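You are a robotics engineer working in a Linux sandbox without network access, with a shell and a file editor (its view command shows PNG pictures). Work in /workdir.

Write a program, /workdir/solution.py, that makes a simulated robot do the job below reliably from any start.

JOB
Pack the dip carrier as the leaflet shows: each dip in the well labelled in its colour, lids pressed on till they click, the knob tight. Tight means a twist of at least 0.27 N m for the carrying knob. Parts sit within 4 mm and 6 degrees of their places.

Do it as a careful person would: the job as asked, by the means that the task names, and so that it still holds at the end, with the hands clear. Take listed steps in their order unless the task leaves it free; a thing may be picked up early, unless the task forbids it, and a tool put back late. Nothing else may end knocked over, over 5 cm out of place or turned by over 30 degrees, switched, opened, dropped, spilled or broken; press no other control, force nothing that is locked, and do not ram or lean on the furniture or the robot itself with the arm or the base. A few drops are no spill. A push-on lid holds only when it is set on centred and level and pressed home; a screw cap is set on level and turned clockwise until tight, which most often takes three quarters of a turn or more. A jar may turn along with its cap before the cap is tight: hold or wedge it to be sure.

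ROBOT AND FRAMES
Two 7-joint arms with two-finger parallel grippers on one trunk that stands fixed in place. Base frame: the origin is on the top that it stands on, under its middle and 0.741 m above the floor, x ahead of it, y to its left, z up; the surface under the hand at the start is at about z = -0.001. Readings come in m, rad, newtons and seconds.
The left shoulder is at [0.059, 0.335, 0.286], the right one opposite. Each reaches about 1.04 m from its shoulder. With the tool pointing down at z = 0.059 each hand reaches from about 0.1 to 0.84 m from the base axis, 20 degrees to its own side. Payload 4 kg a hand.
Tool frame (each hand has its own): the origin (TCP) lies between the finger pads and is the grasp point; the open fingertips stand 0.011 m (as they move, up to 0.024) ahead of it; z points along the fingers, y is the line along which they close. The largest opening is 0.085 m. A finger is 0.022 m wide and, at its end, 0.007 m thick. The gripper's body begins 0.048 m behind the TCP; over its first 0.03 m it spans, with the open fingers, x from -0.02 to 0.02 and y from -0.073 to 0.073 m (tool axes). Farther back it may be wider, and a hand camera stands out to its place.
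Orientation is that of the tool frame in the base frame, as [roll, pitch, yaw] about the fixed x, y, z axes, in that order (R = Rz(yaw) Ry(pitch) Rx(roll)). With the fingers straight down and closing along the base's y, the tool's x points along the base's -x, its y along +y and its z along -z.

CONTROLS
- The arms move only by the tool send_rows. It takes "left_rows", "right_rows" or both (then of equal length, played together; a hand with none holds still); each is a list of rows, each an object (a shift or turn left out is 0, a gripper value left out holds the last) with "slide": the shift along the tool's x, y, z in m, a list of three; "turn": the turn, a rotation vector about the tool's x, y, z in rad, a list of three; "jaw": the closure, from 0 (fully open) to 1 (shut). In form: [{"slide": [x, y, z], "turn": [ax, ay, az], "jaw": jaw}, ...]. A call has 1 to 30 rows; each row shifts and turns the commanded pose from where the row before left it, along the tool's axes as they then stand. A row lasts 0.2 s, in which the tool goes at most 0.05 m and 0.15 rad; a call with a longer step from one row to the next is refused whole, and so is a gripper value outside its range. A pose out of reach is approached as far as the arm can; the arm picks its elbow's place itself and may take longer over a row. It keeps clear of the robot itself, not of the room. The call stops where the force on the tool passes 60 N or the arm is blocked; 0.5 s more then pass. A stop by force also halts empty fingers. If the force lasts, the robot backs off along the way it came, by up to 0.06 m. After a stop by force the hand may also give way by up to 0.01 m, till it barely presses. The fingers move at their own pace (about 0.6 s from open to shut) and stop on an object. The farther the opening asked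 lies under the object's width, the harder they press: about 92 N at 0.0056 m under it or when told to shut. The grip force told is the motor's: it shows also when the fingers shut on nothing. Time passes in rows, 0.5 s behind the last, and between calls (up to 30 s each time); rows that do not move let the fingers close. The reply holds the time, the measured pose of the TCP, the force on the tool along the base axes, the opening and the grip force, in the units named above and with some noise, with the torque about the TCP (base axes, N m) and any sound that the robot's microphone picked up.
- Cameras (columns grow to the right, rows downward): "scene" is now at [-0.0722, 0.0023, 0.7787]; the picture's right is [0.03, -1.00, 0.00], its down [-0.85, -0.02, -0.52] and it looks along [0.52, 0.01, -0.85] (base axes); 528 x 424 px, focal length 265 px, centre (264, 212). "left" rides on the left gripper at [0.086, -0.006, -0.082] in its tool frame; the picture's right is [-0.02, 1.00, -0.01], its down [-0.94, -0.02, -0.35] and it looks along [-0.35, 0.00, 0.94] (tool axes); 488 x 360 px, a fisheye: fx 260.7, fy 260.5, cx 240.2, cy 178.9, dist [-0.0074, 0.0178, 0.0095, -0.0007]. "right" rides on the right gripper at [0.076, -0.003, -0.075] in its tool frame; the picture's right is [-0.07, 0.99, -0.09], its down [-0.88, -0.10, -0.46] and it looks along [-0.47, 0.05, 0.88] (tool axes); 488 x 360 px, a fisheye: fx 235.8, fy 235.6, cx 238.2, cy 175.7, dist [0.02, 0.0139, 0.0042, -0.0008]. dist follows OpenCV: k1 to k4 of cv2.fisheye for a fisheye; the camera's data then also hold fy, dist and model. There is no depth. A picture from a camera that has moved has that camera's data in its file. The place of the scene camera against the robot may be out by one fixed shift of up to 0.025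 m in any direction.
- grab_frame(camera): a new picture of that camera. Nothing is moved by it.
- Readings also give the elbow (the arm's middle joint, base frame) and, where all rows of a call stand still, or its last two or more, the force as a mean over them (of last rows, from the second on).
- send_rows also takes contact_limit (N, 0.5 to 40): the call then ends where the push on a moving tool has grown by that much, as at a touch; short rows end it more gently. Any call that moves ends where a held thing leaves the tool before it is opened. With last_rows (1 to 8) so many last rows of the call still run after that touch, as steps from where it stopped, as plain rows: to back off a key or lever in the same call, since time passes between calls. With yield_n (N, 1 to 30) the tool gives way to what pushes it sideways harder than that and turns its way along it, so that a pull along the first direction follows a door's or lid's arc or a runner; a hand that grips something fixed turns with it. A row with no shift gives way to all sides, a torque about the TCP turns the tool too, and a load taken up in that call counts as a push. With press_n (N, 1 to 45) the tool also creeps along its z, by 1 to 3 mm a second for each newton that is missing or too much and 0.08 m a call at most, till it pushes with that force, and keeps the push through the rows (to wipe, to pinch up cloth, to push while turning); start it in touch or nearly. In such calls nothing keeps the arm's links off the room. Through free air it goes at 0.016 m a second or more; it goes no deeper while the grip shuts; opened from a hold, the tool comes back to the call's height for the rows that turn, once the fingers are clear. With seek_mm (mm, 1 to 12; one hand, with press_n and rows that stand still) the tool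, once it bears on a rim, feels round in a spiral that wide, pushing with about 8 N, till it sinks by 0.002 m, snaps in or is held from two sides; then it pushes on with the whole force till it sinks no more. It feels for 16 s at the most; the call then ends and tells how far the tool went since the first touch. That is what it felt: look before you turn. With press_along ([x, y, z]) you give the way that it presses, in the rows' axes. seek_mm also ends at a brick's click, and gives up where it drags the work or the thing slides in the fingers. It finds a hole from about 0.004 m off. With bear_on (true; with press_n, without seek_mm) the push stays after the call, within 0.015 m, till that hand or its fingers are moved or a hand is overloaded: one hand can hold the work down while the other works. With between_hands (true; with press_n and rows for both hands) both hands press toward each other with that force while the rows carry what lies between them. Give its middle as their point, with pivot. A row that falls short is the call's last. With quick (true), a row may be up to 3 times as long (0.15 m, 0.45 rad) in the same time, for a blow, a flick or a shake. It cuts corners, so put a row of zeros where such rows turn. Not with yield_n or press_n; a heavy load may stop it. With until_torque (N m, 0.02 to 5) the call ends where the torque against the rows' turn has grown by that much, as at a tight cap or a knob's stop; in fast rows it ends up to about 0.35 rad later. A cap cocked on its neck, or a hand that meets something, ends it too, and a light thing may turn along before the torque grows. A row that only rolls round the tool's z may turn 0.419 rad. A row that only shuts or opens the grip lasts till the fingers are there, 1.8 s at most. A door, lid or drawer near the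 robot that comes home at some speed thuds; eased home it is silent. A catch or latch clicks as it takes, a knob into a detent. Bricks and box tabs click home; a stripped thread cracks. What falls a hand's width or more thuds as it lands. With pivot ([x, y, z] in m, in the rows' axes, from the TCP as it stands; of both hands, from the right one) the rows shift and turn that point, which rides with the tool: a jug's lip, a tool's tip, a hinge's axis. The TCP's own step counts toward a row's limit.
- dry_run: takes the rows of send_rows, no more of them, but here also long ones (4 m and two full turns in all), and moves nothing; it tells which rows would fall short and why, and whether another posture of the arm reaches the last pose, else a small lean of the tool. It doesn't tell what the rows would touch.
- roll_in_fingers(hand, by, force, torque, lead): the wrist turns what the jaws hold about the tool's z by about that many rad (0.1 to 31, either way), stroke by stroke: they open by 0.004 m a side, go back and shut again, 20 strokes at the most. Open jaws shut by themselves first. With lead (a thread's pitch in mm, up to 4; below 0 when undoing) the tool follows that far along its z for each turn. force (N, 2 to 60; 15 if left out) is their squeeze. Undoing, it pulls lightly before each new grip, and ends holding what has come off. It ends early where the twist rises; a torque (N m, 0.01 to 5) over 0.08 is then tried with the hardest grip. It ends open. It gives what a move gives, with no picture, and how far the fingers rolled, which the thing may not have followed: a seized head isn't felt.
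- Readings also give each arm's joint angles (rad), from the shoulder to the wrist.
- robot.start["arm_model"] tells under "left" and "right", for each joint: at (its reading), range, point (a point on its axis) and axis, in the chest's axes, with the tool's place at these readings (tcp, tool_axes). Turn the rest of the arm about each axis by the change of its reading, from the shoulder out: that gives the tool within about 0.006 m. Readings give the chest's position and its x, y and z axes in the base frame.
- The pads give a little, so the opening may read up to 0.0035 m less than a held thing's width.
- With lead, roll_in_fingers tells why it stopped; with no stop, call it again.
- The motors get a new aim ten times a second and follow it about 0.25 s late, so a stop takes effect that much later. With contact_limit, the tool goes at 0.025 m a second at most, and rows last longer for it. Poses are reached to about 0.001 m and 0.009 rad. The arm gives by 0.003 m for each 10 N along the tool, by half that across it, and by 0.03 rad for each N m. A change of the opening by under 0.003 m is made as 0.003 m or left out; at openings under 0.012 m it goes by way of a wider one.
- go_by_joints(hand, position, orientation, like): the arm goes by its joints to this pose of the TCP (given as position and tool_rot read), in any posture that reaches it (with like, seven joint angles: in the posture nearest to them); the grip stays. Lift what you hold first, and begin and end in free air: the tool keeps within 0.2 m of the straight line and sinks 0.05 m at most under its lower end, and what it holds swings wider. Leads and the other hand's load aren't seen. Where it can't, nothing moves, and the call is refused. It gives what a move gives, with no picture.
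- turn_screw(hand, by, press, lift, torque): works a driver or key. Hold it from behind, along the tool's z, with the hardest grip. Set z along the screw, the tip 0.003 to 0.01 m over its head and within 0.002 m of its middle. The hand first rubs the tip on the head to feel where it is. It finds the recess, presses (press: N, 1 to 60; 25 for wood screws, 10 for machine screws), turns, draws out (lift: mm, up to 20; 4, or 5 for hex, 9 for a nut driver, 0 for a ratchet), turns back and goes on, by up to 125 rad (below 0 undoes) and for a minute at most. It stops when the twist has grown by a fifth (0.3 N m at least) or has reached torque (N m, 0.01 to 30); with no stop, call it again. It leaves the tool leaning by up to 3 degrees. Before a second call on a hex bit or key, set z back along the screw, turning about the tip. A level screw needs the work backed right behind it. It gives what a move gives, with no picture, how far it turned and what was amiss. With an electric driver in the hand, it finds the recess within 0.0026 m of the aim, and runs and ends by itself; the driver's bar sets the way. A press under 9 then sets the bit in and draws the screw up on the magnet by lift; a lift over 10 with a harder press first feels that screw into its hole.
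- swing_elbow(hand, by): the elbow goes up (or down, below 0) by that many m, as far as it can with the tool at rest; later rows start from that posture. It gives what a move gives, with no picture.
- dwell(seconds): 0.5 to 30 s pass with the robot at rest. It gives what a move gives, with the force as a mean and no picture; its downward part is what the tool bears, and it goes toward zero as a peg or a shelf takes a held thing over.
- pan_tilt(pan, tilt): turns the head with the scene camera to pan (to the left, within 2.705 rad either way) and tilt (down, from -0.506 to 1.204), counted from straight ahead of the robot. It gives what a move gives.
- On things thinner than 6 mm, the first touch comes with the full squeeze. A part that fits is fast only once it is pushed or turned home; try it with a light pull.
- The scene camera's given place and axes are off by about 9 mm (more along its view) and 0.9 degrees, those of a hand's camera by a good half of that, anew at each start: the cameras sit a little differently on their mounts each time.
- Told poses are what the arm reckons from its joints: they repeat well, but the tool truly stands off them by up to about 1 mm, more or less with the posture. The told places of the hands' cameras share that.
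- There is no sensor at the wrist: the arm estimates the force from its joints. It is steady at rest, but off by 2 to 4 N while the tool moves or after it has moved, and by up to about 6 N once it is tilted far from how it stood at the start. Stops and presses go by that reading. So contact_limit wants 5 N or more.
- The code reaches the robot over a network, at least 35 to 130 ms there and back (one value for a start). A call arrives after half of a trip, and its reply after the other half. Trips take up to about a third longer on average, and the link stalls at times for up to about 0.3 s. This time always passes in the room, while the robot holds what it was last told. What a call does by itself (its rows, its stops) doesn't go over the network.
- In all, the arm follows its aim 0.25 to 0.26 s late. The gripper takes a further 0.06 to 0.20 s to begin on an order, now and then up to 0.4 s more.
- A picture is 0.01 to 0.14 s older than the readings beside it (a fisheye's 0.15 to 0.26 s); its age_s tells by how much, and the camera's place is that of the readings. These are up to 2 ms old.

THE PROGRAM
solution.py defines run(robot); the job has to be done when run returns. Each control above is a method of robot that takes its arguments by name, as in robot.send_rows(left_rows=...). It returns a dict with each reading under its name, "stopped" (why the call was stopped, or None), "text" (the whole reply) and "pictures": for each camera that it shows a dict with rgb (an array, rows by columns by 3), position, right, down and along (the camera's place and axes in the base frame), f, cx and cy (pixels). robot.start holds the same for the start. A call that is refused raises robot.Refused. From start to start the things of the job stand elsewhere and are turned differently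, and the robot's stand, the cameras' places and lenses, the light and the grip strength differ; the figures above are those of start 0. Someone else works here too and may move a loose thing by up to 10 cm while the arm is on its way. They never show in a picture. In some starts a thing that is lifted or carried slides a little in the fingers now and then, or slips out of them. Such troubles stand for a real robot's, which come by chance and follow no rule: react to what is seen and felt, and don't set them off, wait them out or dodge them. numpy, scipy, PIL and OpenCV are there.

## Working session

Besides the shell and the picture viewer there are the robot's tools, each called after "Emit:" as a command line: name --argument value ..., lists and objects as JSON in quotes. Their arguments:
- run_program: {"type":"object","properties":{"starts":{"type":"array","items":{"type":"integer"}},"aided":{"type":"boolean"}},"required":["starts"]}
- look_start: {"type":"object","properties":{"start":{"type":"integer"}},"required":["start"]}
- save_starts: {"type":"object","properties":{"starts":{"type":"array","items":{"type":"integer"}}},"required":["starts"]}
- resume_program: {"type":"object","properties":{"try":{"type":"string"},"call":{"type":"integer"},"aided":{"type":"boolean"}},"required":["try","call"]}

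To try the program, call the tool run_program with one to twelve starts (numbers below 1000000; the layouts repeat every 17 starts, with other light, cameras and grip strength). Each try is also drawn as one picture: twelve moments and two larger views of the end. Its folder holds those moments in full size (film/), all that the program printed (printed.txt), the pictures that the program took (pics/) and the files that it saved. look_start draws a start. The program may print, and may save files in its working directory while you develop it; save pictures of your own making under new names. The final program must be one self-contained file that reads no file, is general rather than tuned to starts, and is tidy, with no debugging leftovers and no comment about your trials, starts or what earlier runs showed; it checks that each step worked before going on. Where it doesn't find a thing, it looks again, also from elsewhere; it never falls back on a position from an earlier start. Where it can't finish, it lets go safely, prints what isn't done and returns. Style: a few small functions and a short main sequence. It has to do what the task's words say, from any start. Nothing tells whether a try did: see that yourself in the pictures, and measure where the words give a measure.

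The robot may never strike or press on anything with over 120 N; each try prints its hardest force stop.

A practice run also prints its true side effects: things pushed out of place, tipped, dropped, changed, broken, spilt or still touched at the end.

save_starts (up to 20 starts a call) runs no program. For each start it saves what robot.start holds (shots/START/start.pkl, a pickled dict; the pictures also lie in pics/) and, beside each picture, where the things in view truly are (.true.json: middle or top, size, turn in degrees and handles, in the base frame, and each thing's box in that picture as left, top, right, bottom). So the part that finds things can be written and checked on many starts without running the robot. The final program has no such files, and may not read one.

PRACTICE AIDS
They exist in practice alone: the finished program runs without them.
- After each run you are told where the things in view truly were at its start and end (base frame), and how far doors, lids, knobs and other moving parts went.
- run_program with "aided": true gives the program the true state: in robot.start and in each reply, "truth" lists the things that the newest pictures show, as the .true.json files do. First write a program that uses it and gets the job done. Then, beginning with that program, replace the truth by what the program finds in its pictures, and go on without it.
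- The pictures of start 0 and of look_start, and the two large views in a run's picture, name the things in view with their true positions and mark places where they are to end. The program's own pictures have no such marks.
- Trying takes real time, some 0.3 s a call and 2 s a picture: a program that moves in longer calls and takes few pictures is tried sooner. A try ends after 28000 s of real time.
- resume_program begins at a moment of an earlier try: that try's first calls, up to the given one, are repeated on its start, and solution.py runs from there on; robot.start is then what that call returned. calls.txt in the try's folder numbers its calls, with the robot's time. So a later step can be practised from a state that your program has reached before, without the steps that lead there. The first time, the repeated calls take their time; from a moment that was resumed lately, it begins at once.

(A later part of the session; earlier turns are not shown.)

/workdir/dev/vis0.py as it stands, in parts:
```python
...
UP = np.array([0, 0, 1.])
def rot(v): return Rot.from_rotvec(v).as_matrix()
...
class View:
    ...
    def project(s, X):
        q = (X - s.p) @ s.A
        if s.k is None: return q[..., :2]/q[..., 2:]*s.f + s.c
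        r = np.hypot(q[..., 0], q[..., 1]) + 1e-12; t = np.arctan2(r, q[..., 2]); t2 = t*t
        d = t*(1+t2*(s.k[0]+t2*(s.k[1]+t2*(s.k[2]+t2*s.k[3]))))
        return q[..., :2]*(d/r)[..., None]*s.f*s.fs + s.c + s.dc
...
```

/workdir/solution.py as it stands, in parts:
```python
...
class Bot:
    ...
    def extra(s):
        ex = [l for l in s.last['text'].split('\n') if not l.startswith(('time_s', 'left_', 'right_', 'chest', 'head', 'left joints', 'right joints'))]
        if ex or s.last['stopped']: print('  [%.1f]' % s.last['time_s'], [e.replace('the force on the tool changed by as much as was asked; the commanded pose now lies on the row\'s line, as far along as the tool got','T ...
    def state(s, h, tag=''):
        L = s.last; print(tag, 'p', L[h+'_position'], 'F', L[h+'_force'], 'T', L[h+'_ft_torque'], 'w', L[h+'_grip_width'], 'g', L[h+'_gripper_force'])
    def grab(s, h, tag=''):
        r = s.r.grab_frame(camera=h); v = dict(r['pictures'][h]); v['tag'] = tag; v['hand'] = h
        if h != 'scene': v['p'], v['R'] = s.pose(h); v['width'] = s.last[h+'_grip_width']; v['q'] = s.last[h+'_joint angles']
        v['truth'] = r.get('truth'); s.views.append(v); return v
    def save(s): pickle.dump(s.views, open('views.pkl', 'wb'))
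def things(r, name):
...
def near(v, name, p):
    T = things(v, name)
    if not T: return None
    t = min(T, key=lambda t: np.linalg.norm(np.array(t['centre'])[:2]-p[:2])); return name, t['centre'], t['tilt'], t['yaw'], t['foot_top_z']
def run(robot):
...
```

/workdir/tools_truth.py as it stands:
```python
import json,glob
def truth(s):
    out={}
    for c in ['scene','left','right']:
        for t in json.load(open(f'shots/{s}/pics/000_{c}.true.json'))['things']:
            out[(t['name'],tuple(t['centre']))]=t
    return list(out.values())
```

Emit:
resume_program --try "009_start1" --call 210 --aided true

```text
start 1: the program ran to its end; ended at 519 s after 67 calls; force stops 0; side effects: dips knob is still touched; picture: runs/012_start1/film.png
truly, at the start (base frame, m): dip carrier middle [0.413, 0.116, 0.029], turned -109.0 degrees; barbecue dip middle [0.536, 0.465, 0.02], turned -132.0 degrees; garlic dip middle [0.328, 0.47, 0.02], turned -82.0 degrees; chili dip middle [0.344, 0.298, 0.02], turned 71.0 degrees; mustard dip middle [0.398, 0.274, 0.02], turned -147.0 degrees; herb dip middle [0.349, 0.386, 0.02], turned -165.0 degrees; curry dip middle [0.436, 0.438, 0.02], turned 149.0 degrees; keeper disc middle [0.53, 0.317, 0.01], turned 170.0 degrees; dip lid middle [0.293, -0.093, 0.008], turned 78.0 degrees; dip lid middle [0.494, -0.26, 0.008], turned 22.0 degrees; dip lid middle [0.298, -0.222, 0.008], turned -157.0 degrees; dip lid middle [0.403, -0.082, 0.008], turned -137.0 degrees; dip lid middle [0.414, -0.18, 0.008], turned 122.0 degrees; dip lid middle [0.363, -0.249, 0.008], turned 21.0 degrees; carrying knob middle [0.484, -0.187, 0.022], turned -102.0 degrees; dip leaflet middle [0.663, 0.066, 0.126], turned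 -95.0 degrees
truly, at the end (base frame, m): dip carrier middle [0.414, 0.118, 0.029], turned -125.0 degrees; barbecue dip middle [0.536, 0.465, 0.02], turned -132.0 degrees; garlic dip middle [0.328, 0.47, 0.02], turned -82.0 degrees; chili dip middle [0.344, 0.298, 0.02], turned 71.0 degrees; mustard dip middle [0.398, 0.274, 0.02], turned -147.0 degrees; herb dip middle [0.476, 0.146, 0.016], turned -176.0 degrees; curry dip middle [0.42, 0.184, 0.016], turned 98.0 degrees; keeper disc middle [0.413, 0.118, 0.045], turned 132.0 degrees; dip lid middle [0.293, -0.093, 0.008], turned 78.0 degrees; dip lid middle [0.494, -0.26, 0.008], turned 22.0 degrees; dip lid middle [0.298, -0.222, 0.008], turned -157.0 degrees; dip lid middle [0.42, 0.184, 0.032], turned -86.0 degrees; dip lid middle [0.476, 0.146, 0.032], turned 130.0 degrees; dip lid middle [0.363, -0.249, 0.008], turned 21.0 degrees; carrying knob middle [0.414, 0.118, 0.071], turned -29.0 degrees; dip leaflet middle [0.663, 0.066, 0.126], turned -95.0 degrees
0.07, 0.24, -0.13] w 0.0355 g 29.4
turn 2 -1.19 el 0.56 p [0.4127, 0.1159, 0.1009] F [-0.2, 0.1, -1.0] T [-0.27, 0.18, -0.06] w 0.0352 g 28.6
turn 3 -1.18 el 0.56 p [0.4124, 0.1162, 0.1004] F [-0.4, -0.9, -0.9] T [-0.14, 0.16, -0.03] w 0.0355 g 28.7
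turn 4 -1.18 el 0.56 p [0.4127, 0.1158, 0.1008] F [-0.6, -1.2, -0.4] T [-0.1, 0.27, -0.14] w 0.0352 g 27.6
turn 5 -1.17 el 0.55 p [0.4138, 0.1148, 0.1009] F [-1.7, 0.4, -1.2] T [-0.12, 0.17, -0.04] w 0.0355 g 28.7
turn 6 -1.18 el 0.55 p [0.4132, 0.1157, 0.1018] F [0.1, 1.9, -0.6] T [-0.3, 0.18, -0.05] w 0.0352 g 28.3
turn 7 -1.17 el 0.55 p [0.4126, 0.1162, 0.1006] F [-0.8, -0.5, -1.8] T [-0.03, 0.03, -0.09] w 0.0355 g 28.5
turn 8 -1.17 el 0.54 p [0.4126, 0.1155, 0.1004] F [-2.1, -0.8, -0.5] T [-0.24, 0.2, -0.05] w 0.0352 g 28.3
  [475.1] ['stopped in row 4 (right hand): the torque grew by the amount asked; the commanded pose is now the measured one']
turn 9 3.00 el 0.42 p [0.4132, 0.1155, 0.1009] F [0.0, 0.0, -0.8] T [-0.08, -0.01, -0.13] w 0.0355 g 28.7
('carrying knob', [0.413, 0.116, 0.071], 0, 17.0, [0.052, 0.09]) ('dip carrier', [0.413, 0.116, 0.029], 0, -114.0, [-0.007, 0.066]) 143.0
grip p [0.4129, 0.116, 0.1011] F [-0.7, 0.1, -0.3] T [0.18, 0.15, -0.08] w 0.0355 g 67.8
press p [0.413, 0.1162, 0.1011] F [-4.3, -7.1, 24.1] T [-0.09, 0.16, -0.03] w 0.0355 g 68.4
-2.119 0.46 [-3.8, -6.8, 25.7]
-2.174 0.54 [-4.6, -6.0, 25.1]
-2.223 -0.03 [-2.7, -7.2, 23.7]
-2.271 0.44 [-5.1, -5.0, 22.5]
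-2.320 0.76 [-2.7, -2.7, 22.1]
('carrying knob', [0.413, 0.116, 0.071], 0, 4.0, [0.052, 0.09]) ('dip carrier', [0.413, 0.116, 0.029], 0, -115.0, [-0.007, 0.066]) 143.0
-2.368 0.83 [-2.2, -3.3, 21.6]
-2.414 0.74 [-2.9, -2.6, 22.6]
-2.462 0.17 [-1.2, -6.6, 22.9]
-2.508 0.56 [-2.5, -6.3, 23.8]
-2.553 0.73 [-1.4, -5.7, 24.8]
('carrying knob', [0.413, 0.117, 0.071], 0, -7.0, [0.052, 0.09]) ('dip carrier', [0.413, 0.117, 0.029], 0, -115.0, [-0.007, 0.066]) 143.0
-2.599 1.09 [-2.4, -4.5, 23.9]
-2.653 1.18 [-2.0, -4.5, 23.2]
-2.705 0.27 [0.4, -3.5, 23.5]
-2.753 0.45 [-0.5, -2.3, 22.0]
-2.809 0.96 [0.6, 1.6, 18.8]
('carrying knob', [0.413, 0.118, 0.071], 0, -17.0, [0.052, 0.09]) ('dip carrier', [0.413, 0.118, 0.029], 0, -117.0, [-0.007, 0.066]) 141.0
-2.854 0.25 [1.4, 0.6, 22.2]
-2.908 1.24 [-1.2, -2.1, 19.6]
-2.944 1.27 [0.5, 0.8, 19.6]
-3.016 0.89 [-0.1, -3.7, 20.0]
-3.063 1.11 [-1.0, 0.9, 16.4]
('carrying knob', [0.414, 0.118, 0.071], 0, -29.0, [0.052, 0.09]) ('dip carrier', [0.414, 0.118, 0.029], 0, -125.0, [-0.007, 0.066]) 132.0
```

```bash
cd /workdir; R=$(ls -d runs/*|tail -1); echo $R; head -14 $R/printed.txt; tail -28 $R/calls.txt | head -5
```

```text
runs/012_start1
turn 0 -1.19 el 0.58 p [0.4131, 0.1163, 0.1008] F [0.6, 0.1, -2.6] T [-0.19, 0.28, -0.08] w 0.0352 g 19.8
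turn 1 -1.19 el 0.57 p [0.4129, 0.1159, 0.1007] F [-0.4, -1.9, 0.4] T [-0.07, 0.24, -0.13] w 0.0355 g 29.4
turn 2 -1.19 el 0.56 p [0.4127, 0.1159, 0.1009] F [-0.2, 0.1, -1.0] T [-0.27, 0.18, -0.06] w 0.0352 g 28.6
turn 3 -1.18 el 0.56 p [0.4124, 0.1162, 0.1004] F [-0.4, -0.9, -0.9] T [-0.14, 0.16, -0.03] w 0.0355 g 28.7
turn 4 -1.18 el 0.56 p [0.4127, 0.1158, 0.1008] F [-0.6, -1.2, -0.4] T [-0.1, 0.27, -0.14] w 0.0352 g 27.6
turn 5 -1.17 el 0.55 p [0.4138, 0.1148, 0.1009] F [-1.7, 0.4, -1.2] T [-0.12, 0.17, -0.04] w 0.0355 g 28.7
turn 6 -1.18 el 0.55 p [0.4132, 0.1157, 0.1018] F [0.1, 1.9, -0.6] T [-0.3, 0.18, -0.05] w 0.0352 g 28.3
turn 7 -1.17 el 0.55 p [0.4126, 0.1162, 0.1006] F [-0.8, -0.5, -1.8] T [-0.03, 0.03, -0.09] w 0.0355 g 28.5
turn 8 -1.17 el 0.54 p [0.4126, 0.1155, 0.1004] F [-2.1, -0.8, -0.5] T [-0.24, 0.2, -0.05] w 0.0352 g 28.3
  [475.1] ['stopped in row 4 (right hand): the torque grew by the amount asked; the commanded pose is now the measured one']
turn 9 3.00 el 0.42 p [0.4132, 0.1155, 0.1009] F [0.0, 0.0, -0.8] T [-0.08, -0.01, -0.13] w 0.0355 g 28.7
('carrying knob', [0.413, 0.116, 0.071], 0, 17.0, [0.052, 0.09]) ('dip carrier', [0.413, 0.116, 0.029], 0, -114.0, [-0.007, 0.066]) 143.0
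grip p [0.4129, 0.116, 0.1011] F [-0.7, 0.1, -0.3] T [0.18, 0.15, -0.08] w 0.0355 g 67.8
press p [0.413, 0.1162, 0.1011] F [-4.3, -7.1, 24.1] T [-0.09, 0.16, -0.03] w 0.0355 g 68.4
250 480.6 s send_rows
251 480.7 s grab_frame
252 482.5 s send_rows
253 486.1 s send_rows
254 487.7 s send_rows
```

```bash
cd /workdir; cat > dev/leaf.py <<'E'
import sys,json; sys.path.insert(0,'dev'); sys.path.insert(0,'.')
from vis0 import *
from tools_truth import *
for l in range(17):
    T=truth(l)+truth(l+17)+truth(l+34); g=lambda n:[t for t in T if t['name']==n]
    c=np.array(g('dip carrier')[0]['centre']); o=[]
    P=np.mean([t['centre'] for t in T if t['name'].endswith(' dip') or 'disc' in t['name']],0);Q=np.mean([t['centre'] for t in T if t['name']=='dip lid' or 'knob' in t['name']],0)
    a=np.arctan2(*(P-Q)[1::-1])-np.pi/2
    for n in sorted({t['name'] for t in T}):
        if n.endswith((' dip','lid','knob','disc','carrier')): continue
        t=g(n)[0]; d=rot(-a*UP)@(np.array(t['centre'])-c); o.append('%s (%.2f %.2f) %d'%(n[4:11],d[0],d[1],t['yaw']+90-np.degrees(a))+(str(t['size']) if 'tin' in n else ''))
    d=pickle.load(open(f'shots/{l}/start.pkl','rb'))
    print(l,int(np.degrees(a)),o,d['left_joint angles'][6],d['right_joint angles'][6])
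cal=pickle.load(open('runs/007_start1/cal.pkl','rb'))
def load(f):
    d=json.load(open(f+'.json')); d['rgb']=cv2.imread(f+'.png')[...,::-1].copy()
    return View(d,cal[f.split('_')[-1]][7:])
V=[load('runs/003_start1/pics/%03d_left'%i) for i in (3,8,13,6,10,15)]
def tri(obs):
    r=least_squares(lambda X:np.concatenate([V[i].project(X)-np.array(u)/1.2 for i,u in obs]),[.65,0,.1]); return rot(np.radians(5)*UP)@(r.x-[.663,.066,0]),r.fun
print(tri([(0,(45,287)),(1,(1282-1172,299))]),tri([(3,(637-586,127)),(4,(115,545-432)),(5,(1387-1172,529-432))]))
E
python3 dev/leaf.py
```

```text
0 2 ['lid boa (-0.01 -0.28) 6', 'pot boa (-0.01 0.30) -2'] 2.635 2.463
1 -2 ['leaflet (0.25 -0.04) -2', 'pot boa (0.02 0.25) -2'] 2.651 2.482
2 1 ['leaflet (0.27 -0.00) 0'] 2.634 2.503
3 7 ['leaflet (0.26 -0.01) -1', 'lid boa (0.00 -0.30) 0'] 2.709 2.442
4 5 ['leaflet (0.25 0.00) 0', 'lid boa (-0.01 -0.29) 3', 'pot boa (-0.00 0.27) 1'] 2.484 2.513
5 -2 ['leaflet (0.26 -0.02) -2', 'lid boa (0.01 -0.29) -2', 'pot boa (0.03 0.27) -3'] 2.539 2.416
6 2 ['leaflet (0.25 -0.02) 0', 'lid boa (0.01 -0.30) 5', 'pot boa (0.02 0.27) 0'] 2.447 2.36
7 0 ['lid boa (0.01 -0.30) 0', 'pot boa (-0.00 0.28) 0'] 2.873 2.457
8 6 ['lid boa (0.02 -0.28) 3', 'pot boa (0.03 0.27) -1'] 2.471 2.48
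9 49 ['leaflet (0.28 -0.02) 0'] 2.388 -2.473
10 1 ['lid boa (-0.00 -0.26) 2', 'pot boa (0.04 0.27) -10'] 2.489 2.506
11 9 ['lid boa (-0.01 -0.28) -2', 'pot boa (0.02 0.27) -2'] -2.55 2.361
12 -5 ['lid boa (0.04 -0.28) 0', 'pot boa (0.02 0.28) 2'] -2.505 2.272
13 46 ['leaflet (0.25 -0.01) -1', 'lid boa (-0.03 -0.28) 0'] 2.4 -2.485
14 6 ['leaflet (0.25 -0.00) -1', 'lid boa (-0.00 -0.26) -3'] 2.461 2.471
15 6 ['lid boa (-0.01 -0.26) -3', 'pot boa (0.00 0.30) -8'] 2.356 2.482
16 -3 ['leaflet (0.26 0.00) -3', 'lid boa (0.01 -0.26) -3'] 2.466 2.368
(array([ 0.0476, -0.2097,  0.2574]), array([ 0.0716, -0.3235, -0.0475,  0.2781])) (array([-0.0921, -0.213 , -0.0092]), array([ 0.3941,  2.8327,  0.3805, -0.784 , -0.3729, -1.4547]))
```

```bash
cd /workdir; mkdir -p src; cat > src/a_base.py <<'E'
"""Pack the dip carrier: dips into their wells, lids on, keeper disc on the stud, knob tight.

Every part is round, so each is found and measured by fitting circles to the edges that the hand cameras see.
Lengths are in metres, for a set of nominal size; the set's real size is measured on the carrier.
"""
from dataclasses import dataclass, field, replace

import cv2
import numpy as np
from scipy.optimize import least_squares, linear_sum_assignment
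from scipy.spatial.transform import Rotation

UP = np.array([0.0, 0.0, 1.0])
FINGERS_DOWN = np.diag([1.0, -1.0, -1.0])
WRIST_TO_TCP = 0.31
FULL_OPENING = 0.085

# The carrier; heights count from its top face.
CARRIER_RADIUS, CARRIER_THICKNESS = 0.1187, 0.019
WELL_CIRCLE, WELL_RADIUS, LABEL_CIRCLE = 0.070, 0.0217, 0.107
STUD_TOP = 0.0562


@dataclass(frozen=True)
class Kind:
    """The shape of a part. Depths count down from the middle of its top."""
    name: str
    radius: float
    height: float
    grip_radius: float
    grip_depth: float    # where the pads touch it
    finger_depth: float  # how far down the fingertips may go
    seat: float          # its top above the carrier when it has been set on


POT = Kind("dip", 0.0244, 0.0350, 0.0242, 0.001, 0.0160, 0.0224)
LID = Kind("lid", 0.0273, 0.0098, 0.0272, 0.004, 0.0083, 0.0275)
DISC = Kind("keeper disc", 0.0535, 0.0157, 0.0146, 0.005, 0.0100, 0.0423)
KNOB = Kind("knob", 0.0186, 0.0392, 0.0183, 0.011, 0.0260, 0.0897)


class Setback(Exception):
    """A step did not work."""


# ---------------------------------------------------------------- geometry

def rot(vector):
    return Rotation.from_rotvec(vector).as_matrix()


def turn_between(a, b):
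    """The rotation vector, in the axes a, that turns them into the axes b."""
    return Rotation.from_matrix(a.T @ b).as_rotvec()


def wrap(angle):
    return (angle + np.pi) % (2 * np.pi) - np.pi


def level(angle):
    """The level unit vector(s) at this bearing."""
    return np.stack([np.cos(angle), np.sin(angle), np.zeros_like(angle)], -1)


def bearing(vector):
    return np.arctan2(vector[..., 1], vector[..., 0])


def norm(vector):
    return np.linalg.norm(vector, axis=-1)


def tilt_to(axis):
    """The smallest rotation that takes the vertical to this axis."""
    hinge = np.cross(UP, axis)
    return rot(hinge / (norm(hinge) + 1e-12) * np.arctan2(norm(hinge), axis[2]))


def fingertip(opening):
    """How far the fingertips stand ahead of the TCP: they swing on parallel links."""
    return 0.0248 - 0.052 + np.sqrt(0.052 ** 2 - (opening / 2 - 0.0085) ** 2)


@dataclass(eq=False)
class Part:
    kind: Kind
    scale: float
    top: np.ndarray
    axis: np.ndarray = field(default_factory=UP.copy)
    colour: str = ""

    @property
    def name(self):
        return f"{self.colour} {self.kind.name}".strip()

    @property
    def width(self):
        return 2 * self.kind.grip_radius * self.scale


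@dataclass
class Carrier:
    centre: np.ndarray
    yaw: float
    scale: float

    def outward(self, well):
        return level(self.yaw + well * np.pi / 3)

    def point(self, well=None, height=0.0):
        """A point over the middle of a well, or over the stud."""
        aside = 0.0 if well is None else WELL_CIRCLE * self.outward(well)
        return self.centre + self.scale * (aside + height * UP)


@dataclass
class Hold:
    """Where a point and an axis through it lie in the tool's frame."""
    offset: np.ndarray
    axis: np.ndarray

    @staticmethod
    def leaning(offset, lean):
        """A positive lean lifts the camera's side of the hand."""
        return Hold(np.array(offset, float), np.array([np.sin(lean), 0.0, -np.cos(lean)]))

    @staticmethod
    def grasping(part, lean):
        """The deepest grip on a part that keeps the fingertips' lower corners off what lies under them."""
        kind, shift = part.kind, -0.008 * np.sin(lean)
        room = (kind.finger_depth - kind.grip_depth) * part.scale - (0.011 - abs(shift)) * abs(np.sin(lean))
        hold = Hold.leaning([shift, 0, fingertip(part.width) - min(0.011, room / np.cos(lean))], lean)
        return replace(hold, offset=hold.offset + kind.grip_depth * part.scale * hold.axis)

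    def pose(self, point, heading, axis=UP):
        """The tool pose(s) that bring the held point and axis there, with the camera toward the heading(s)."""
        axes = tilt_to(axis) @ rot(np.multiply.outer(heading, UP)) @ tilt_to(FINGERS_DOWN @ self.axis).T @ FINGERS_DOWN
        return point - axes @ self.offset, axes


def hand_points(opening):
    """Points on the outside of the fingers, their links, the gripper's body and the camera, in the tool's frame."""
    tip, half = fingertip(opening), opening / 2
    fingers = [(x * wide, side * (half + out), tip - back)
               for wide, out, back in [(0.011, 0.007, 0), (0.011, 0.015, 0.022), (0.02, 0.033, 0.045)]
               for x in (-1, 0, 1) for side in (-1, 1)]
    links = [(x, y, -0.048) for x in (-0.02, 0.02) for y in (-0.073, 0.073)]
    body = [(*0.045 * level(a)[:2], z) for a in np.arange(8) * np.pi / 4 for z in (-0.055, -0.18, -WRIST_TO_TCP)]
    camera = [(x, y, z) for x, z in [(0.06, -0.066), (0.102, -0.07), (0.102, -0.115)] for y in (-0.048, -0.016, 0.016, 0.048)]
    return np.array(fingers + links + body + camera)


E
cat > src/c_arm.py <<'E'
# ---------------------------------------------------------------- moving one arm

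class Arm:
    """One arm with its gripper and camera. `aim` is the pose that the rows have commanded so far."""

    def __init__(self, robot, side):
        self.robot, self.side, self.reply = robot, side, robot.start
        self.shoulder = np.add(robot.start["chest position"], robot.start["arm_model"][side]["point"][1])
        self.aim = self.pose
        self.mount = np.zeros(6)  # shift and turn of the camera against its told place
        self.heard = ""
        self.parked = False

    def read(self, name):
        return self.reply[f"{self.side}_{name}"]

    @property
    def pose(self):
        return np.array(self.read("position")), Rotation.from_euler("xyz", self.read("tool_rot")).as_matrix()

    def picture(self):
        return View(self.robot.grab_frame(camera=self.side)["pictures"][self.side], self)

    def send(self, rows, **options):
        """Play rows. Returns whether a limit among the options ended them; any other stop is a setback."""
        for first in range(0, len(rows), 30):
            self.reply = self.robot.send_rows(**{f"{self.side}_rows": rows[first:first + 30]}, **options)
            lines = self.reply["text"].splitlines()
            self.heard += " ".join(line for line in lines if line.startswith("heard"))
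            stop = self.reply["stopped"] or next((line for line in lines if "out of reach" in line), None)
            if stop and "asked" in stop:
                return True
            if stop:
                self.aim = self.pose
                raise Setback(stop)
        return False

    def follow(self, poses, opening=None, settle=False, **options):
        """Go through poses, one row each; `settle` lets the arm come to rest, as for a picture."""
        rows = [{"slide": (a[1].T @ (b[0] - a[0])).tolist(), "turn": turn_between(a[1], b[1]).tolist()}
                for a, b in zip([self.aim] + poses, poses)]
        if opening is not None:
            rows[0]["jaw"] = max(0.0, 1 - opening / FULL_OPENING)
        self.aim = poses[-1]
        stopped = self.send(rows + [{}] * 2 * settle, **options)
        if settle and not stopped:
            (told, told_axes), (real, real_axes) = self.aim, self.pose
            trust = 1.0 if norm(real - told) > 0.003 else 0.3
            self.aim = told + trust * (real - told), told_axes @ rot(0.2 * turn_between(told_axes, real_axes))
        return stopped

    def line(self, position, axes=None, step=0.03, **options):
        start, start_axes = self.aim
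        turn = np.zeros(3) if axes is None else turn_between(start_axes, axes)
        count = int(max(norm(position - start) / step, norm(turn) / 0.14)) + 1
        shares = np.arange(1, count + 1) / count
        return self.follow([(start + t * (position - start), start_axes @ rot(t * turn)) for t in shares], **options)

    def rise(self, by, **options):
        return self.line(self.aim[0] + by * UP, **options)

    def feel_down(self, by, force=6.0, step=0.003):
        """Sink until something is touched. Returns how far the tool went."""
        start, axes = self.aim
        if self.rise(-by, step=step, contact_limit=force):
            self.aim = np.append(start[:2], self.pose[0][2]), axes
        return start[2] - self.aim[0][2]

    def jaws(self, opening):
        self.send([{"jaw": float(np.clip(1 - opening / FULL_OPENING, 0, 1))}, {}])

    def polar(self, position, axes):
        """A pose as the wrist's distance and bearing from the shoulder, the TCP's height, the wrist's twist, the lean."""
        wrist = position - WRIST_TO_TCP * axes[..., 2] - self.shoulder
        upright = Rotation.from_matrix(axes @ FINGERS_DOWN)
        heading = 2 * np.arctan2(*upright.as_quat()[..., 2:].T)
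        lean = (Rotation.from_rotvec(np.multiply.outer(-heading, UP)) * upright).as_rotvec()
        return np.array([norm(wrist[..., :2]), bearing(wrist), position[..., 2], wrap(heading - bearing(wrist)), *lean.T[:2]])

    def from_polar(self, distance, azimuth, height, twist, *lean):
        axes = rot((azimuth + twist) * UP) @ rot([*lean, 0]) @ FINGERS_DOWN
        position = self.shoulder + distance * level(azimuth) + WRIST_TO_TCP * axes[:, 2]
        return np.append(position[:2], height), axes

    def arc(self, pose, height):
        """Poses that lead up to a height, round the shoulder and down to a pose, never through the wrist's end stop."""
        start, end = self.polar(*self.aim), self.polar(*pose)
        twist = self.read("joint angles")[6] * (-1 if self.side == "left" else 1)
        start[3] = twist + wrap(start[3] - twist) if abs(start[3]) > 2.6 else start[3]
        stations = np.array([start, start, end, end])
        stations[1:3, 2] = np.maximum(stations[1:3, 2], height)
        above = stations[1:3, 2] + WRIST_TO_TCP - self.shoulder[2]
        stations[1:3, 0] = np.minimum(stations[1:3, 0], np.sqrt(0.722 ** 2 - above ** 2))
        poses = []
        for a, b in zip(stations, stations[1:]):
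            out, round_, up, twist, *lean = b - a
            way = norm([out, round_ * max(a[0], b[0]), up]) + WRIST_TO_TCP * (
                norm(lean) + abs(round_ + twist) * max(norm(a[4:]), norm(b[4:])))
            count = int(np.ceil(max(way / 0.04, (np.hypot(round_ + twist, norm(lean))) / 0.125) - 1e-6))
            poses += [self.from_polar(*(a + (b - a) * (i + 1) / count)) for i in range(count)]
        return poses or [pose]


E
cat > src/d_plan.py <<'E'
# ---------------------------------------------------------------- the bench and the ways over it

@dataclass
class Stance:
    """An arm's way to stand at a point."""
    arm: Arm
    hold: Hold
    heading: float
    cost: float

    def pose(self, point, axis=UP):
        return self.hold.pose(point, self.heading, axis)


class Bench:
    """What is known of the things on the bench, and collision-free moves among them."""

    def __init__(self, robot):
        self.robot = robot
        self.arms = [Arm(robot, "left"), Arm(robot, "right")]
        self.carrier = None
        self.back = None   # the level direction from the carrier toward the leaflet
        self.boards = {}   # for each kind of part, the middle of the board that it is laid out on
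        self.wells = {}    # for each colour, the number of its well
        self.parts = []
        self.done = []

    def obstacles(self, without=()):
        """Upright cylinders as rows of x, y, top and radius."""
        carrier = self.carrier
        rows = [(*carrier.centre, CARRIER_RADIUS * carrier.scale), (*carrier.point(None, STUD_TOP), 0.006), (0, 0, 1, 0.06)]
        rows += [(*arm.shoulder, 0.05) for arm in self.arms]
        for part in self.parts:
            if part not in without:
                radius = part.kind.radius * part.scale
                rows.append((*(part.top + radius * norm(part.axis[:2]) * UP), radius))
        return np.array(rows)

    def clearance(self, positions, axes, opening, without=()):
        """For each tool pose, the hand's room toward things on the bench, and toward the leaflet and the wall."""
        points = positions[:, None] + hand_points(opening) @ np.swapaxes(axes, 1, 2)
        things = self.obstacles(without)
        apart = points[:, :, None] - things[:, :3]
        room = np.maximum(norm(apart[..., :2]) - things[:, 3], apart[..., 2]).min((1, 2))
        relative = points - self.carrier.centre
        beside = np.clip(abs(relative @ np.cross(UP, self.back)) - 0.26, 0, 0.06)
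        limit = np.minimum(0.158 + 0.53 * relative[..., 2] + beside, 0.34)
        return room, (limit - relative @ self.back).min(1)

    def stance(self, arm, hold, point, axis=UP, opening=FULL_OPENING, without=(), twist=None):
        """The heading at which an arm stands best at a point: within reach, clear, and near a wished twist."""
        headings = np.arange(48) * np.pi / 24
        positions, axes = hold.pose(point, headings, axis)
        reach = norm(positions - WRIST_TO_TCP * axes[..., 2] - arm.shoulder)
        twists = arm.polar(positions, axes)[3]
        room, room_behind = self.clearance(positions, axes, opening, without)
        cost = (0.15 * twists ** 2 if twist is None else abs(twists - twist)) + 3 * abs(hold.axis[0])
        cost += norm(axes[:, :2, 2]) + 15 * abs(axes[:, 2, 1])
        cost += 300 * np.maximum(0.012 - room, 0) + 100 * np.maximum(0.03 - room_behind, 0)
        cost += 40 * np.maximum(0.28 - reach, 0) + 40 * np.maximum(reach - 0.69, 0)
        cost += IMPOSSIBLE * ((reach < 0.255) | (reach > 0.712) | (abs(twists) > 2.5) | (room < 0) | (room_behind < -0.01))
        return Stance(arm, hold, headings[cost.argmin()], cost.min())

    def travel(self, arm, pose, opening=None, height=0.15):
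        """Take a hand to a pose by way of a height, or higher where that is needed to pass the leaflet."""
        self.make_way(arm, pose[0])
        for extra in (0, 0.04, 0.08, 0.14):
            path = arm.arc(pose, height + extra)
            _, room = self.clearance(*map(np.array, zip(arm.aim, *path)), FULL_OPENING)
            if room.min() >= min(0.02, room[0], room[-1]):
                break
        arm.follow(path, opening, settle=True)

    def make_way(self, arm, point):
        """Get the other arm out of the way of this one."""
        other = self.arms[arm is self.arms[0]]
        if not other.parked or norm((other.aim[0] - point)[:2]) < 0.25:
            self.park(other, point)
        arm.parked = False

    def park(self, arm, away_from):
        """Fold an arm high up, as far from a point as it can be without leaving the space over the work."""
        poses = [arm.from_polar(0.2, azimuth, 0.42, 0, 0, 0) for azimuth in np.linspace(-1.8, 1.8, 25)]
        cameras = np.array([position + 0.1 * axes[:, 0] for position, axes in poses])
        relative = cameras - self.carrier.centre
        outside = np.maximum(abs(relative @ np.cross(UP, self.back)) - 0.58, relative @ self.back - 0.18)
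        pose = poses[np.argmax(norm((cameras - away_from)[:, :2]) - 10 * np.maximum(outside, 0))]
        arm.follow(arm.arc(pose, 0.26), settle=True)
        arm.parked = True

    def look(self, arm, point, offset, lean=0.0, twist=None, opening=FULL_OPENING):
        """Take a picture with a point at an offset in the tool's frame, leaning as wished as far as reach allows."""
        leans = lean + np.array([0, 0.15, -0.15, 0.3, -0.3, 0.45, -0.45, 0.6, -0.6, -0.8])
        stances = [self.stance(arm, Hold.leaning(offset, each), point, twist=twist) for each in leans]
        costs = [s.cost - 4 * abs(np.sin(each)) + 6 * abs(each - lean) for s, each in zip(stances, leans)]
        pose = stances[np.argmin(costs)].pose(point)
        near = norm(pose[0] - arm.aim[0]) < 0.12 and norm(turn_between(arm.aim[1], pose[1])) < 0.5
        self.travel(arm, pose, opening, 0.12 if near else 0.15)
        return arm.picture()


E
sed -i 's/^FULL_OPENING = 0.085$/FULL_OPENING = 0.085\nIMPOSSIBLE = 100.0  # the cost of a pose that cannot be taken/' src/a_base.py
cat > dev/aided.py <<'E'
import pickle
np.set_printoptions(precision=4, suppress=True, linewidth=200)
LOG=[]; TRUTH={}; TAG=['']
class View:
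    def __init__(s, pic, arm):
        d=dict(pic); d.update(tag=TAG[0],hand=arm.side,p=arm.pose[0],R=arm.pose[1],width=arm.read('grip_width'),q=arm.read('joint angles'),truth=arm.robot.truth,elbow=arm.read('elbow')); LOG.append(d); s.d=d
class Spy:
    def __init__(s,r): s.r=r; s.start=r.start; s.Refused=r.Refused; s.truth=r.start.get('truth')
    def __getattr__(s,n):
        def f(**k):
            o=getattr(s.r,n)(**k)
            if n=='grab_frame': s.truth=o.get('truth')
            else:
                ex=[l[:150] for l in o['text'].split('\n') if not l.startswith(('time_s','left_','right_','chest','head','left joints','right joints')) and 'asked' not in l]
                if ex: print('   [%.0f]'%o['time_s'],ex)
            return o
        return f
def run(robot):
    try: run2(Spy(robot))
    finally: pickle.dump(LOG,open('views.pkl','wb'))
def tname(part): return {'dip':part.name,'lid':'dip lid','keeper disc':'keeper disc','knob':'carrying knob'}[part.kind.name]
def tget(robot,name,p=None):
    T=[t for t in robot.truth if t['name']==name]
    if T: return min(T,key=lambda t: 0 if p is None else norm(np.array(t['centre'])-p))
def run2(robot):
    B=Bench(robot); L,Rr=B.arms; TAG[0]='start'
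    for a in B.arms: View(robot.start['pictures'][a.side],a)
    ALL=list(robot.truth); TAG[0]='lookout'
    for a in B.arms:
        a.follow(a.arc(a.from_polar(0.2,a.polar(*a.aim)[1],0.34,0,0,-0.4),0.32),settle=True); a.picture(); ALL+=robot.truth
    C=[t for t in ALL if t['name']=='dip carrier'][-1]; s=C['size'][0]/0.239
    def upd():
        C2=tget(robot,'dip carrier')
        if C2: 
            n=Carrier(np.r_[C2['centre'][:2],C2['foot_top_z'][0]+0.019*s],np.radians(C2['yaw']+30),s)
            if norm(n.centre-B.carrier.centre)>0.003: print('CARRIER MOVED',n.centre-B.carrier.centre)
            B.carrier=n
    B.carrier=Carrier(np.r_[C['centre'][:2],C['foot_top_z'][0]+0.019*s],np.radians(C['yaw']+30),s)
    P=np.mean([t['centre'] for t in ALL if t['name'].endswith(' dip') or 'disc' in t['name']],0);Q=np.mean([t['centre'] for t in ALL if t['name']=='dip lid' or 'knob' in t['name']],0)
    B.back=level(bearing(P-Q)-np.pi/2); B.wells=dict(chili=0,mustard=1,herb=2,curry=3,barbecue=4,garlic=5)
    side=np.cross(UP,B.back); ALL=[]
    for a,sg in ((Rr,-1),(L,1)):
        TAG[0]='cal'
        for tw,lean,off in [(-2,0,(.03,0,.17)),(-1.6,.35,(.03,.07,.13)),(-.8,-.3,(.04,-.06,.14)),(0,0,(.03,.07,.11)),(.8,.35,(.03,-.07,.13)),(1.6,-.3,(.04,.06,.14)),(2,0,(.03,-.07,.11))]:
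            B.look(a,B.carrier.centre,off,lean,tw); upd()
        TAG[0]='survey'; b=B.carrier.centre+0.28*sg*side
        for u,v in ((-1,-1),(1,-1),(1,1),(-1,1)):
            B.look(a,b+0.08*u*B.back+0.08*v*sg*side,(0.02,0,0.19),0.15); ALL+=robot.truth
    boards={t['name']:t for t in ALL if 'board' in t['name']}
    def setpose(part,t):
        ax=UP.copy(); c=np.array(t['centre'])
        if t['tilt']>3:
            bd=boards['dip pot board' if part.kind in(POT,DISC) else 'dip lid board']; Rb=rot(np.radians(bd['yaw'])*UP); d=Rb.T@(c-bd['centre']); e=np.maximum(abs(d[:2])-np.array(bd['size'][:2])/2+0.003,1e-6)*np.sign(d[:2])
            o=Rb@np.r_[e/norm(e),0]; tl=np.radians(t['tilt']); ax=np.cos(tl)*UP+np.sin(tl)*o
        part.axis=ax; part.top=c+ax*part.kind.height*s/2
    for t in ALL[::-1]:
        n=t['name']; kind=POT if n.endswith(' dip') else {'dip lid':LID,'keeper disc':DISC,'carrying knob':KNOB}.get(n)
        if kind is None: continue
        p=Part(kind,s,None,colour=n[:-4] if kind is POT else ''); setpose(p,t)
        if not any(o.name==p.name and (kind is not LID or norm(o.top-p.top)<0.03) for o in B.parts): B.parts.append(p)
    print(len(B.parts),'parts')
    cols=list(B.wells)
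    for kind,arm in ((POT,L),(LID,Rr),(DISC,L),(KNOB,Rr)):
        for i,part in enumerate(sorted([p for p in B.parts if p.kind is kind],key=lambda p:-norm(p.top-arm.shoulder))[:6]):
          for attempt in range(3):
           try:
            well=B.wells[part.colour] if kind is POT else i if kind is LID else None
            under=[p for p in B.parts if kind is LID and p.kind is POT and p.colour==cols[i]]
            def see():
                t=tget(robot,tname(part),part.top); old=part.top
                if t is None: raise Setback('not seen')
                setpose(part,t)
                if norm(old-part.top)>0.005: print('MOVED',part.name,TAG[0],part.top-old,t['tilt']); raise Setback('moved')
            TAG[0]='close '+kind.name
            B.look(arm,part.top,(0.04,0.05,0.09)); see(); B.look(arm,part.top,(0.04,-0.05,0.09),twist=arm.polar(*arm.aim)[3]); see()
            op=part.width+0.012; goal=B.carrier.point(well,kind.seat); opts=[]
            for lean in np.arange(-0.7,0.71,0.1):
                h=Hold.grasping(part,lean); opts.append((B.stance(arm,h,part.top,part.axis,op,[part]),B.stance(arm,h,goal,UP,op,[part]+under),lean))
            g,pl,lean=min(opts,key=lambda o:o[0].cost+o[1].cost)
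            print(part.name,'r %.2f tilt %.0f lean %.1f cost %.1f %.1f'%(norm((part.top-arm.shoulder)[:2]),np.degrees(np.arccos(part.axis[2])),lean,g.cost,pl.cost))
            TAG[0]='hover '+kind.name
            B.travel(arm,g.pose(part.top+0.04*UP,part.axis),FULL_OPENING,0.12); arm.picture(); see()
            arm.line(*g.pose(part.top+0.025*UP,part.axis),opening=op,settle=True)
            d=arm.feel_down(0.025,8,0.005)
            arm.jaws(part.width-0.0035); w=arm.read('grip_width'); f=arm.read('gripper_force')
            TAG[0]='lifted '+kind.name
            arm.rise(0.03,step=0.01,settle=True); arm.picture()
            TAG[0]='over '+kind.name
            p,R=pl.pose(goal+(0.075 if kind is POT else 0.05)*UP); B.travel(arm,(p-0.04*level(pl.heading),R)); arm.picture(); upd()
            p,R=arm.pose; t=tget(robot,tname(part),p); h=g.hold
            inh=R.T@(np.array(t['centre'])-p)+h.axis*kind.height*s/2-h.offset
            if norm(inh)>0.0015: pl.hold=replace(h,offset=h.offset+inh)
            goal=B.carrier.point(well,kind.seat)
            if under: goal[:2]=tget(robot,under[0].name)['centre'][:2]
            up={POT:0.022,LID:0.012,DISC:0.036,KNOB:0.012}[kind]
            arm.line(*pl.pose(goal+0.05*UP),settle=True); arm.line(*pl.pose(goal+up*UP),settle=True); TAG[0]='near '+kind.name; arm.picture()
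            err=arm.pose[0]-pl.pose(goal+up*UP)[0]
            arm.heard=''; d2=arm.feel_down(up+0.006)
            arm.jaws(op-0.002); arm.rise(0.035,settle=True,step=0.015); TAG[0]='placed '+kind.name; arm.picture()
            t2=tget(robot,tname(part),goal); part.top=goal; part.axis=UP
            print('   down %.4f w %.4f/%.4f f %.0f inhand'%(d,w,part.width,f),(inh*1e3).round(1),t['tilt'],'err',(err*1e3).round(1),'seat %.1f'%((up-d2)*1e3),'end',((t2['centre']+UP*kind.height*s/2-goal)*1e3).round(1),t2['tilt'],'el %.2f'%arm.read('elbow')[2])
            if kind is LID and 'snap' not in arm.heard:
                st=min((B.stance(arm,Hold.leaning([0,0,fingertip(0.02)],l),goal,opening=0.02,without=under+[part],twist=arm.polar(*arm.aim)[3]) for l in (0,.1,.2,-.1,-.2)),key=lambda s:s.cost)
                B.travel(arm,st.pose(goal+0.03*UP),0.02,0.09); arm.rise(-0.022); arm.feel_down(0.014)
                for k in range(8):
                    if 'snap' in arm.heard or arm.read('force')[2]>42: break
                    arm.rise(-0.004,step=0.002)
                print('   pressed',k,arm.read('force'),'snap' in arm.heard); arm.rise(0.004*k+0.02,step=0.01)
            break
           except Setback as e:
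            print('SETBACK',part.name,TAG[0],e,arm.read('joint angles')); TAG[0]='setback'; arm.send([{}]*5); arm.picture(); print(tget(robot,tname(part),arm.pose[0]))
    TAG[0]='end'; B.look(Rr,B.carrier.centre,(0.03,0,0.17)); print(tget(robot,'carrying knob'))
E
cat src/a_base.py src/c_arm.py src/d_plan.py dev/aided.py > solution.py; python3 -c "
import solution as S
print([S.fingertip(w).round(4) for w in (0.085,.055,.02,0)])"
```

```text
[np.float64(0.0121), np.float64(0.0212), np.float64(0.0248), np.float64(0.0241)]
```

Emit:
run_program --starts '[19]' --aided true

```text
start 19: the program ran to its end; ended at 678 s after 441 calls; force stops 0; side effects: none; picture: runs/013_start19/film.png
truly, at the start (base frame, m): dip carrier middle [0.262, 0.026, 0.038], turned -81.0 degrees; barbecue dip middle [0.154, 0.282, 0.026], turned 153.0 degrees; garlic dip middle [0.24, 0.308, 0.026], turned 89.0 degrees; chili dip middle [0.268, 0.233, 0.026], turned 83.0 degrees; mustard dip middle [0.182, 0.237, 0.026], turned 26.0 degrees; herb dip middle [0.178, 0.362, 0.026], turned -44.0 degrees; curry dip middle [0.387, 0.386, 0.026], turned -102.0 degrees; keeper disc middle [0.363, 0.257, 0.015], turned 23.0 degrees; dip lid middle [0.213, -0.18, 0.012], turned 132.0 degrees; dip lid middle [0.214, -0.253, 0.012], turned -11.0 degrees; dip lid middle [0.173, -0.359, 0.009], turned 34.0 degrees; dip lid middle [0.329, -0.168, 0.012], turned 23.0 degrees; dip lid middle [0.287, -0.232, 0.012], turned -14.0 degrees; dip lid middle [0.302, -0.372, 0.012], turned -139.0 degrees; carrying knob middle [0.375, -0.257, 0.028], turned 35.0 degrees; dip leaflet middle [0.533, 0.03, 0.13], turned -88.0 degrees
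truly, at the end (base frame, m): dip carrier middle [0.187, -0.001, 0.038], turned -77.0 degrees; barbecue dip middle [0.112, -0.019, 0.023], turned 157.0 degrees; garlic dip middle [0.165, -0.074, 0.023], turned -20.0 degrees; chili dip middle [0.24, -0.056, 0.023], turned 79.0 degrees; mustard dip middle [0.263, 0.016, 0.023], turned -62.0 degrees; herb dip middle [0.209, 0.074, 0.023], turned -55.0 degrees; curry dip middle [0.128, 0.043, 0.039], turned -42.0 degrees; keeper disc middle [0.187, -0.001, 0.061], turned 151.0 degrees; dip lid middle [0.136, 0.059, 0.037], turned 155.0 degrees; dip lid middle [0.112, -0.019, 0.041], turned 4.0 degrees; dip lid middle [0.165, -0.074, 0.041], turned 17.0 degrees; dip lid middle [0.24, -0.056, 0.041], turned -123.0 degrees; dip lid middle [0.263, 0.016, 0.041], turned -56.0 degrees; dip lid middle [0.209, 0.074, 0.041], turned 6.0 degrees; carrying knob middle [0.187, -0.001, 0.095], turned -103.0 degrees; dip lid board middle [0.303, -0.254, 0.002], turned -88.0 degrees
0.8 0.8
   down 0.0250 w 0.0591/0.0594 f 17 inhand [ 0.2  1.  -0.1] 0 err [0.7 0.1 0. ] seat -0.4 end [ 1.   0.  -0.4] 0 el 0.57
   [476] ['heard: snap']
   pressed 4 [-0.9, -7.1, 34.0] True
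   [477] ['stopped in row 4 (right hand): the held thing left the tool; the commanded pose is now the measured one']
SETBACK lid placed lid stopped in row 4 (right hand): the held thing left the tool; the commanded pose is now the measured one [0.826, 0.716, -0.803, 1.911, 0.702, 0.82, -0.96]
{'name': 'dip lid', 'centre': [0.147, 0.075, 0.041], 'size': [0.06, 0.06, 0.011], 'yaw': 140.0, 'tilt': 0, 'foot_top_z': [0.036, 0.046]}
lid r 0.42 tilt 0 lean -0.2 cost 1.0 0.8
   down 0.0250 w 0.0596/0.0594 f 22 inhand [-0.4  0.3  0.5] 0 err [-0.   0.9  0.4] seat 11.7 end [ 9.  22.  -4.4] 95 el 0.60
   pressed 5 [-7.8, -9.3, 47.3] False
   [509] ['stopped in row 5 (right hand): the held thing left the tool; the commanded pose is now the measured one']
SETBACK lid placed lid stopped in row 5 (right hand): the held thing left the tool; the commanded pose is now the measured one [0.826, 0.625, -0.805, 2.028, 0.654, 0.764, -0.984]
{'name': 'dip lid', 'centre': [0.136, 0.059, 0.037], 'size': [0.06, 0.06, 0.011], 'yaw': 155.0, 'tilt': 97, 'foot_top_z': [0.003, 0.072]}
MOVED lid close lid [ 0.008   0.0262 -0.0114] 97
SETBACK lid close lid moved [1.143, 0.539, -0.452, 1.799, 0.298, 0.873, -2.122]
{'name': 'dip lid', 'centre': [0.136, 0.059, 0.037], 'size': [0.06, 0.06, 0.011], 'yaw': 155.0, 'tilt': 97, 'foot_top_z': [0.003, 0.072]}
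lid r 0.17 tilt 0 lean -0.3 cost 1.5 2.5
CARRIER MOVED [-0.008 -0.015  0.   ]
   down 0.0250 w 0.0596/0.0594 f 22 inhand [0.1 0.1 0.7] 0 err [ 0.7 -0.4 -0. ] seat -0.0 end [ 0.   0.  -0.4] 0 el 0.64
   [552] ['heard: snap']
   pressed 3 [-0.3, -4.1, 27.6] True
lid r 0.11 tilt 13 lean -0.7 cost 3.3 2.7
   down 0.0250 w 0.0596/0.0594 f 17 inhand [ 0.5  0.4 -0.8] 4 err [ 0.  -0.2  0.2] seat 1.2 end [ 1.  -1.  -0.4] 0 el 0.62
   [591] ['heard: snap']
   pressed 4 [-2.8, -4.4, 38.7] True
keeper disc r 0.31 tilt 0 lean -0.0 cost 107.6 0.0
   down 0.0250 w 0.0316/0.0319 f 22 inhand [-0.3 -0.4 -0.3] 0 err [ 0.1  0.4 -0.4] seat 5.0 end [0.  0.  5.6] 6 el 0.67
knob r 0.32 tilt 0 lean -0.0 cost 105.8 0.0
   down 0.0250 w 0.0403/0.0400 f 22 inhand [-0.5  0.1 -0.4] 0 err [ 0.  -0.4 -0.5] seat 0.1 end [ 0.  -1.   0.7] 0 el 0.68
{'name': 'carrying knob', 'centre': [0.187, -0.001, 0.095], 'size': [0.041, 0.041, 0.043], 'yaw': -103.0, 'tilt': 0, 'foot_top_z': [0.073, 0.116]}
```

```bash
cd /workdir; R=$(ls -d runs/*|tail -1); echo $R; head -30 $R/printed.txt
```

```text
runs/013_start19
CARRIER MOVED [-0.067 -0.012  0.   ]
14 parts
curry dip r 0.33 tilt 0 lean -0.0 cost 4.5 0.0
   down 0.0250 w 0.0515/0.0529 f 9 inhand [-2.8  1.6  3. ] 6 err [-0.6  0.7 -0.2] seat 1.5 end [ 0.1 -0.4 -0.1] 0 el 0.68
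chili dip r 0.23 tilt 0 lean -0.1 cost 1.2 0.4
   down 0.0250 w 0.0515/0.0529 f 9 inhand [-0.4 -0.7  1.2] 0 err [ 0.8 -0.1  0.6] seat 1.1 end [ 0.9  0.4 -0.1] 0 el 0.63
garlic dip r 0.18 tilt 0 lean -0.3 cost 1.2 1.3
   down 0.0250 w 0.0515/0.0529 f 8 inhand [ 0.6 -0.4  0.2] 0 err [-1.1 -0.  -0.1] seat 0.2 end [ 0.4  0.4 -0.1] 0 el 0.61
mustard dip r 0.16 tilt 0 lean -0.4 cost 1.6 1.7
   down 0.0250 w 0.0512/0.0529 f 8 inhand [0.3 0.3 1.1] 0 err [ 0.3 -0.1  0.2] seat 0.3 end [ 0.5 -1.  -0.1] 0 el 0.61
herb dip r 0.12 tilt 0 lean -0.5 cost 2.2 2.8
   down 0.0250 w 0.0515/0.0529 f 8 inhand [ 0.3 -0.6  0.7] 0 err [-0.3  0.1  0.2] seat 0.6 end [-0.4  0.6 -0.1] 0 el 0.63
barbecue dip r 0.11 tilt 0 lean -0.6 cost 2.3 3.0
   down 0.0250 w 0.0515/0.0529 f 8 inhand [ 1.  -0.8  0.4] 0 err [-0.7 -0.   0.1] seat 0.4 end [ 0.5 -0.  -0.1] 0 el 0.58
lid r 0.32 tilt 0 lean -0.2 cost 4.5 0.8
   down 0.0250 w 0.0596/0.0594 f 23 inhand [ 0.2 -0.1  0.1] 0 err [-0.3 -0.1 -0.1] seat 0.0 end [ 1.   0.  -0.4] 0 el 0.59
   [341] ['heard: snap']
   pressed 4 [-6.4, -5.0, 37.6] True
lid r 0.25 tilt 0 lean 0.1 cost 1.4 1.0
   down 0.0250 w 0.0591/0.0594 f 22 inhand [-0.8  0.2  0.2] 0 err [ 0.3 -0.2 -0.1] seat 0.8 end [ 1.   0.  -0.4] 0 el 0.56
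   [378] ['heard: snap']
   pressed 3 [-2.9, -5.4, 26.3] True
lid r 0.24 tilt 0 lean -0.1 cost 0.4 1.0
   [396] ['stopped in row 5 (right hand): the held thing left the tool; the commanded pose is now the measured one']
SETBACK lid lifted lid stopped in row 5 (right hand): the held thing left the tool; the commanded pose is now the measured one [-0.677, 0.55, -0.679, 2.368, 0.688, 0.534, -0.703]
{'name': 'dip lid', 'centre': [0.301, -0.373, 0.012], 'size': [0.06, 0.06, 0.011], 'yaw': -141.0, 'tilt': 0, 'foot_top_z': [0.006, 0.017]}
lid r 0.24 tilt 0 lean -0.1 cost 0.4 1.0
   down 0.0250 w 0.0596/0.0594 f 22 inhand [-0.9 -0.4  0.9] 0 err [ 0.4  0.3 -0.2] seat 0.6 end [ 1.   0.  -0.4] 0 el 0.53
   [437] ['heard: snap']
   pressed 5 [0.5, -7.6, 38.9] True
```

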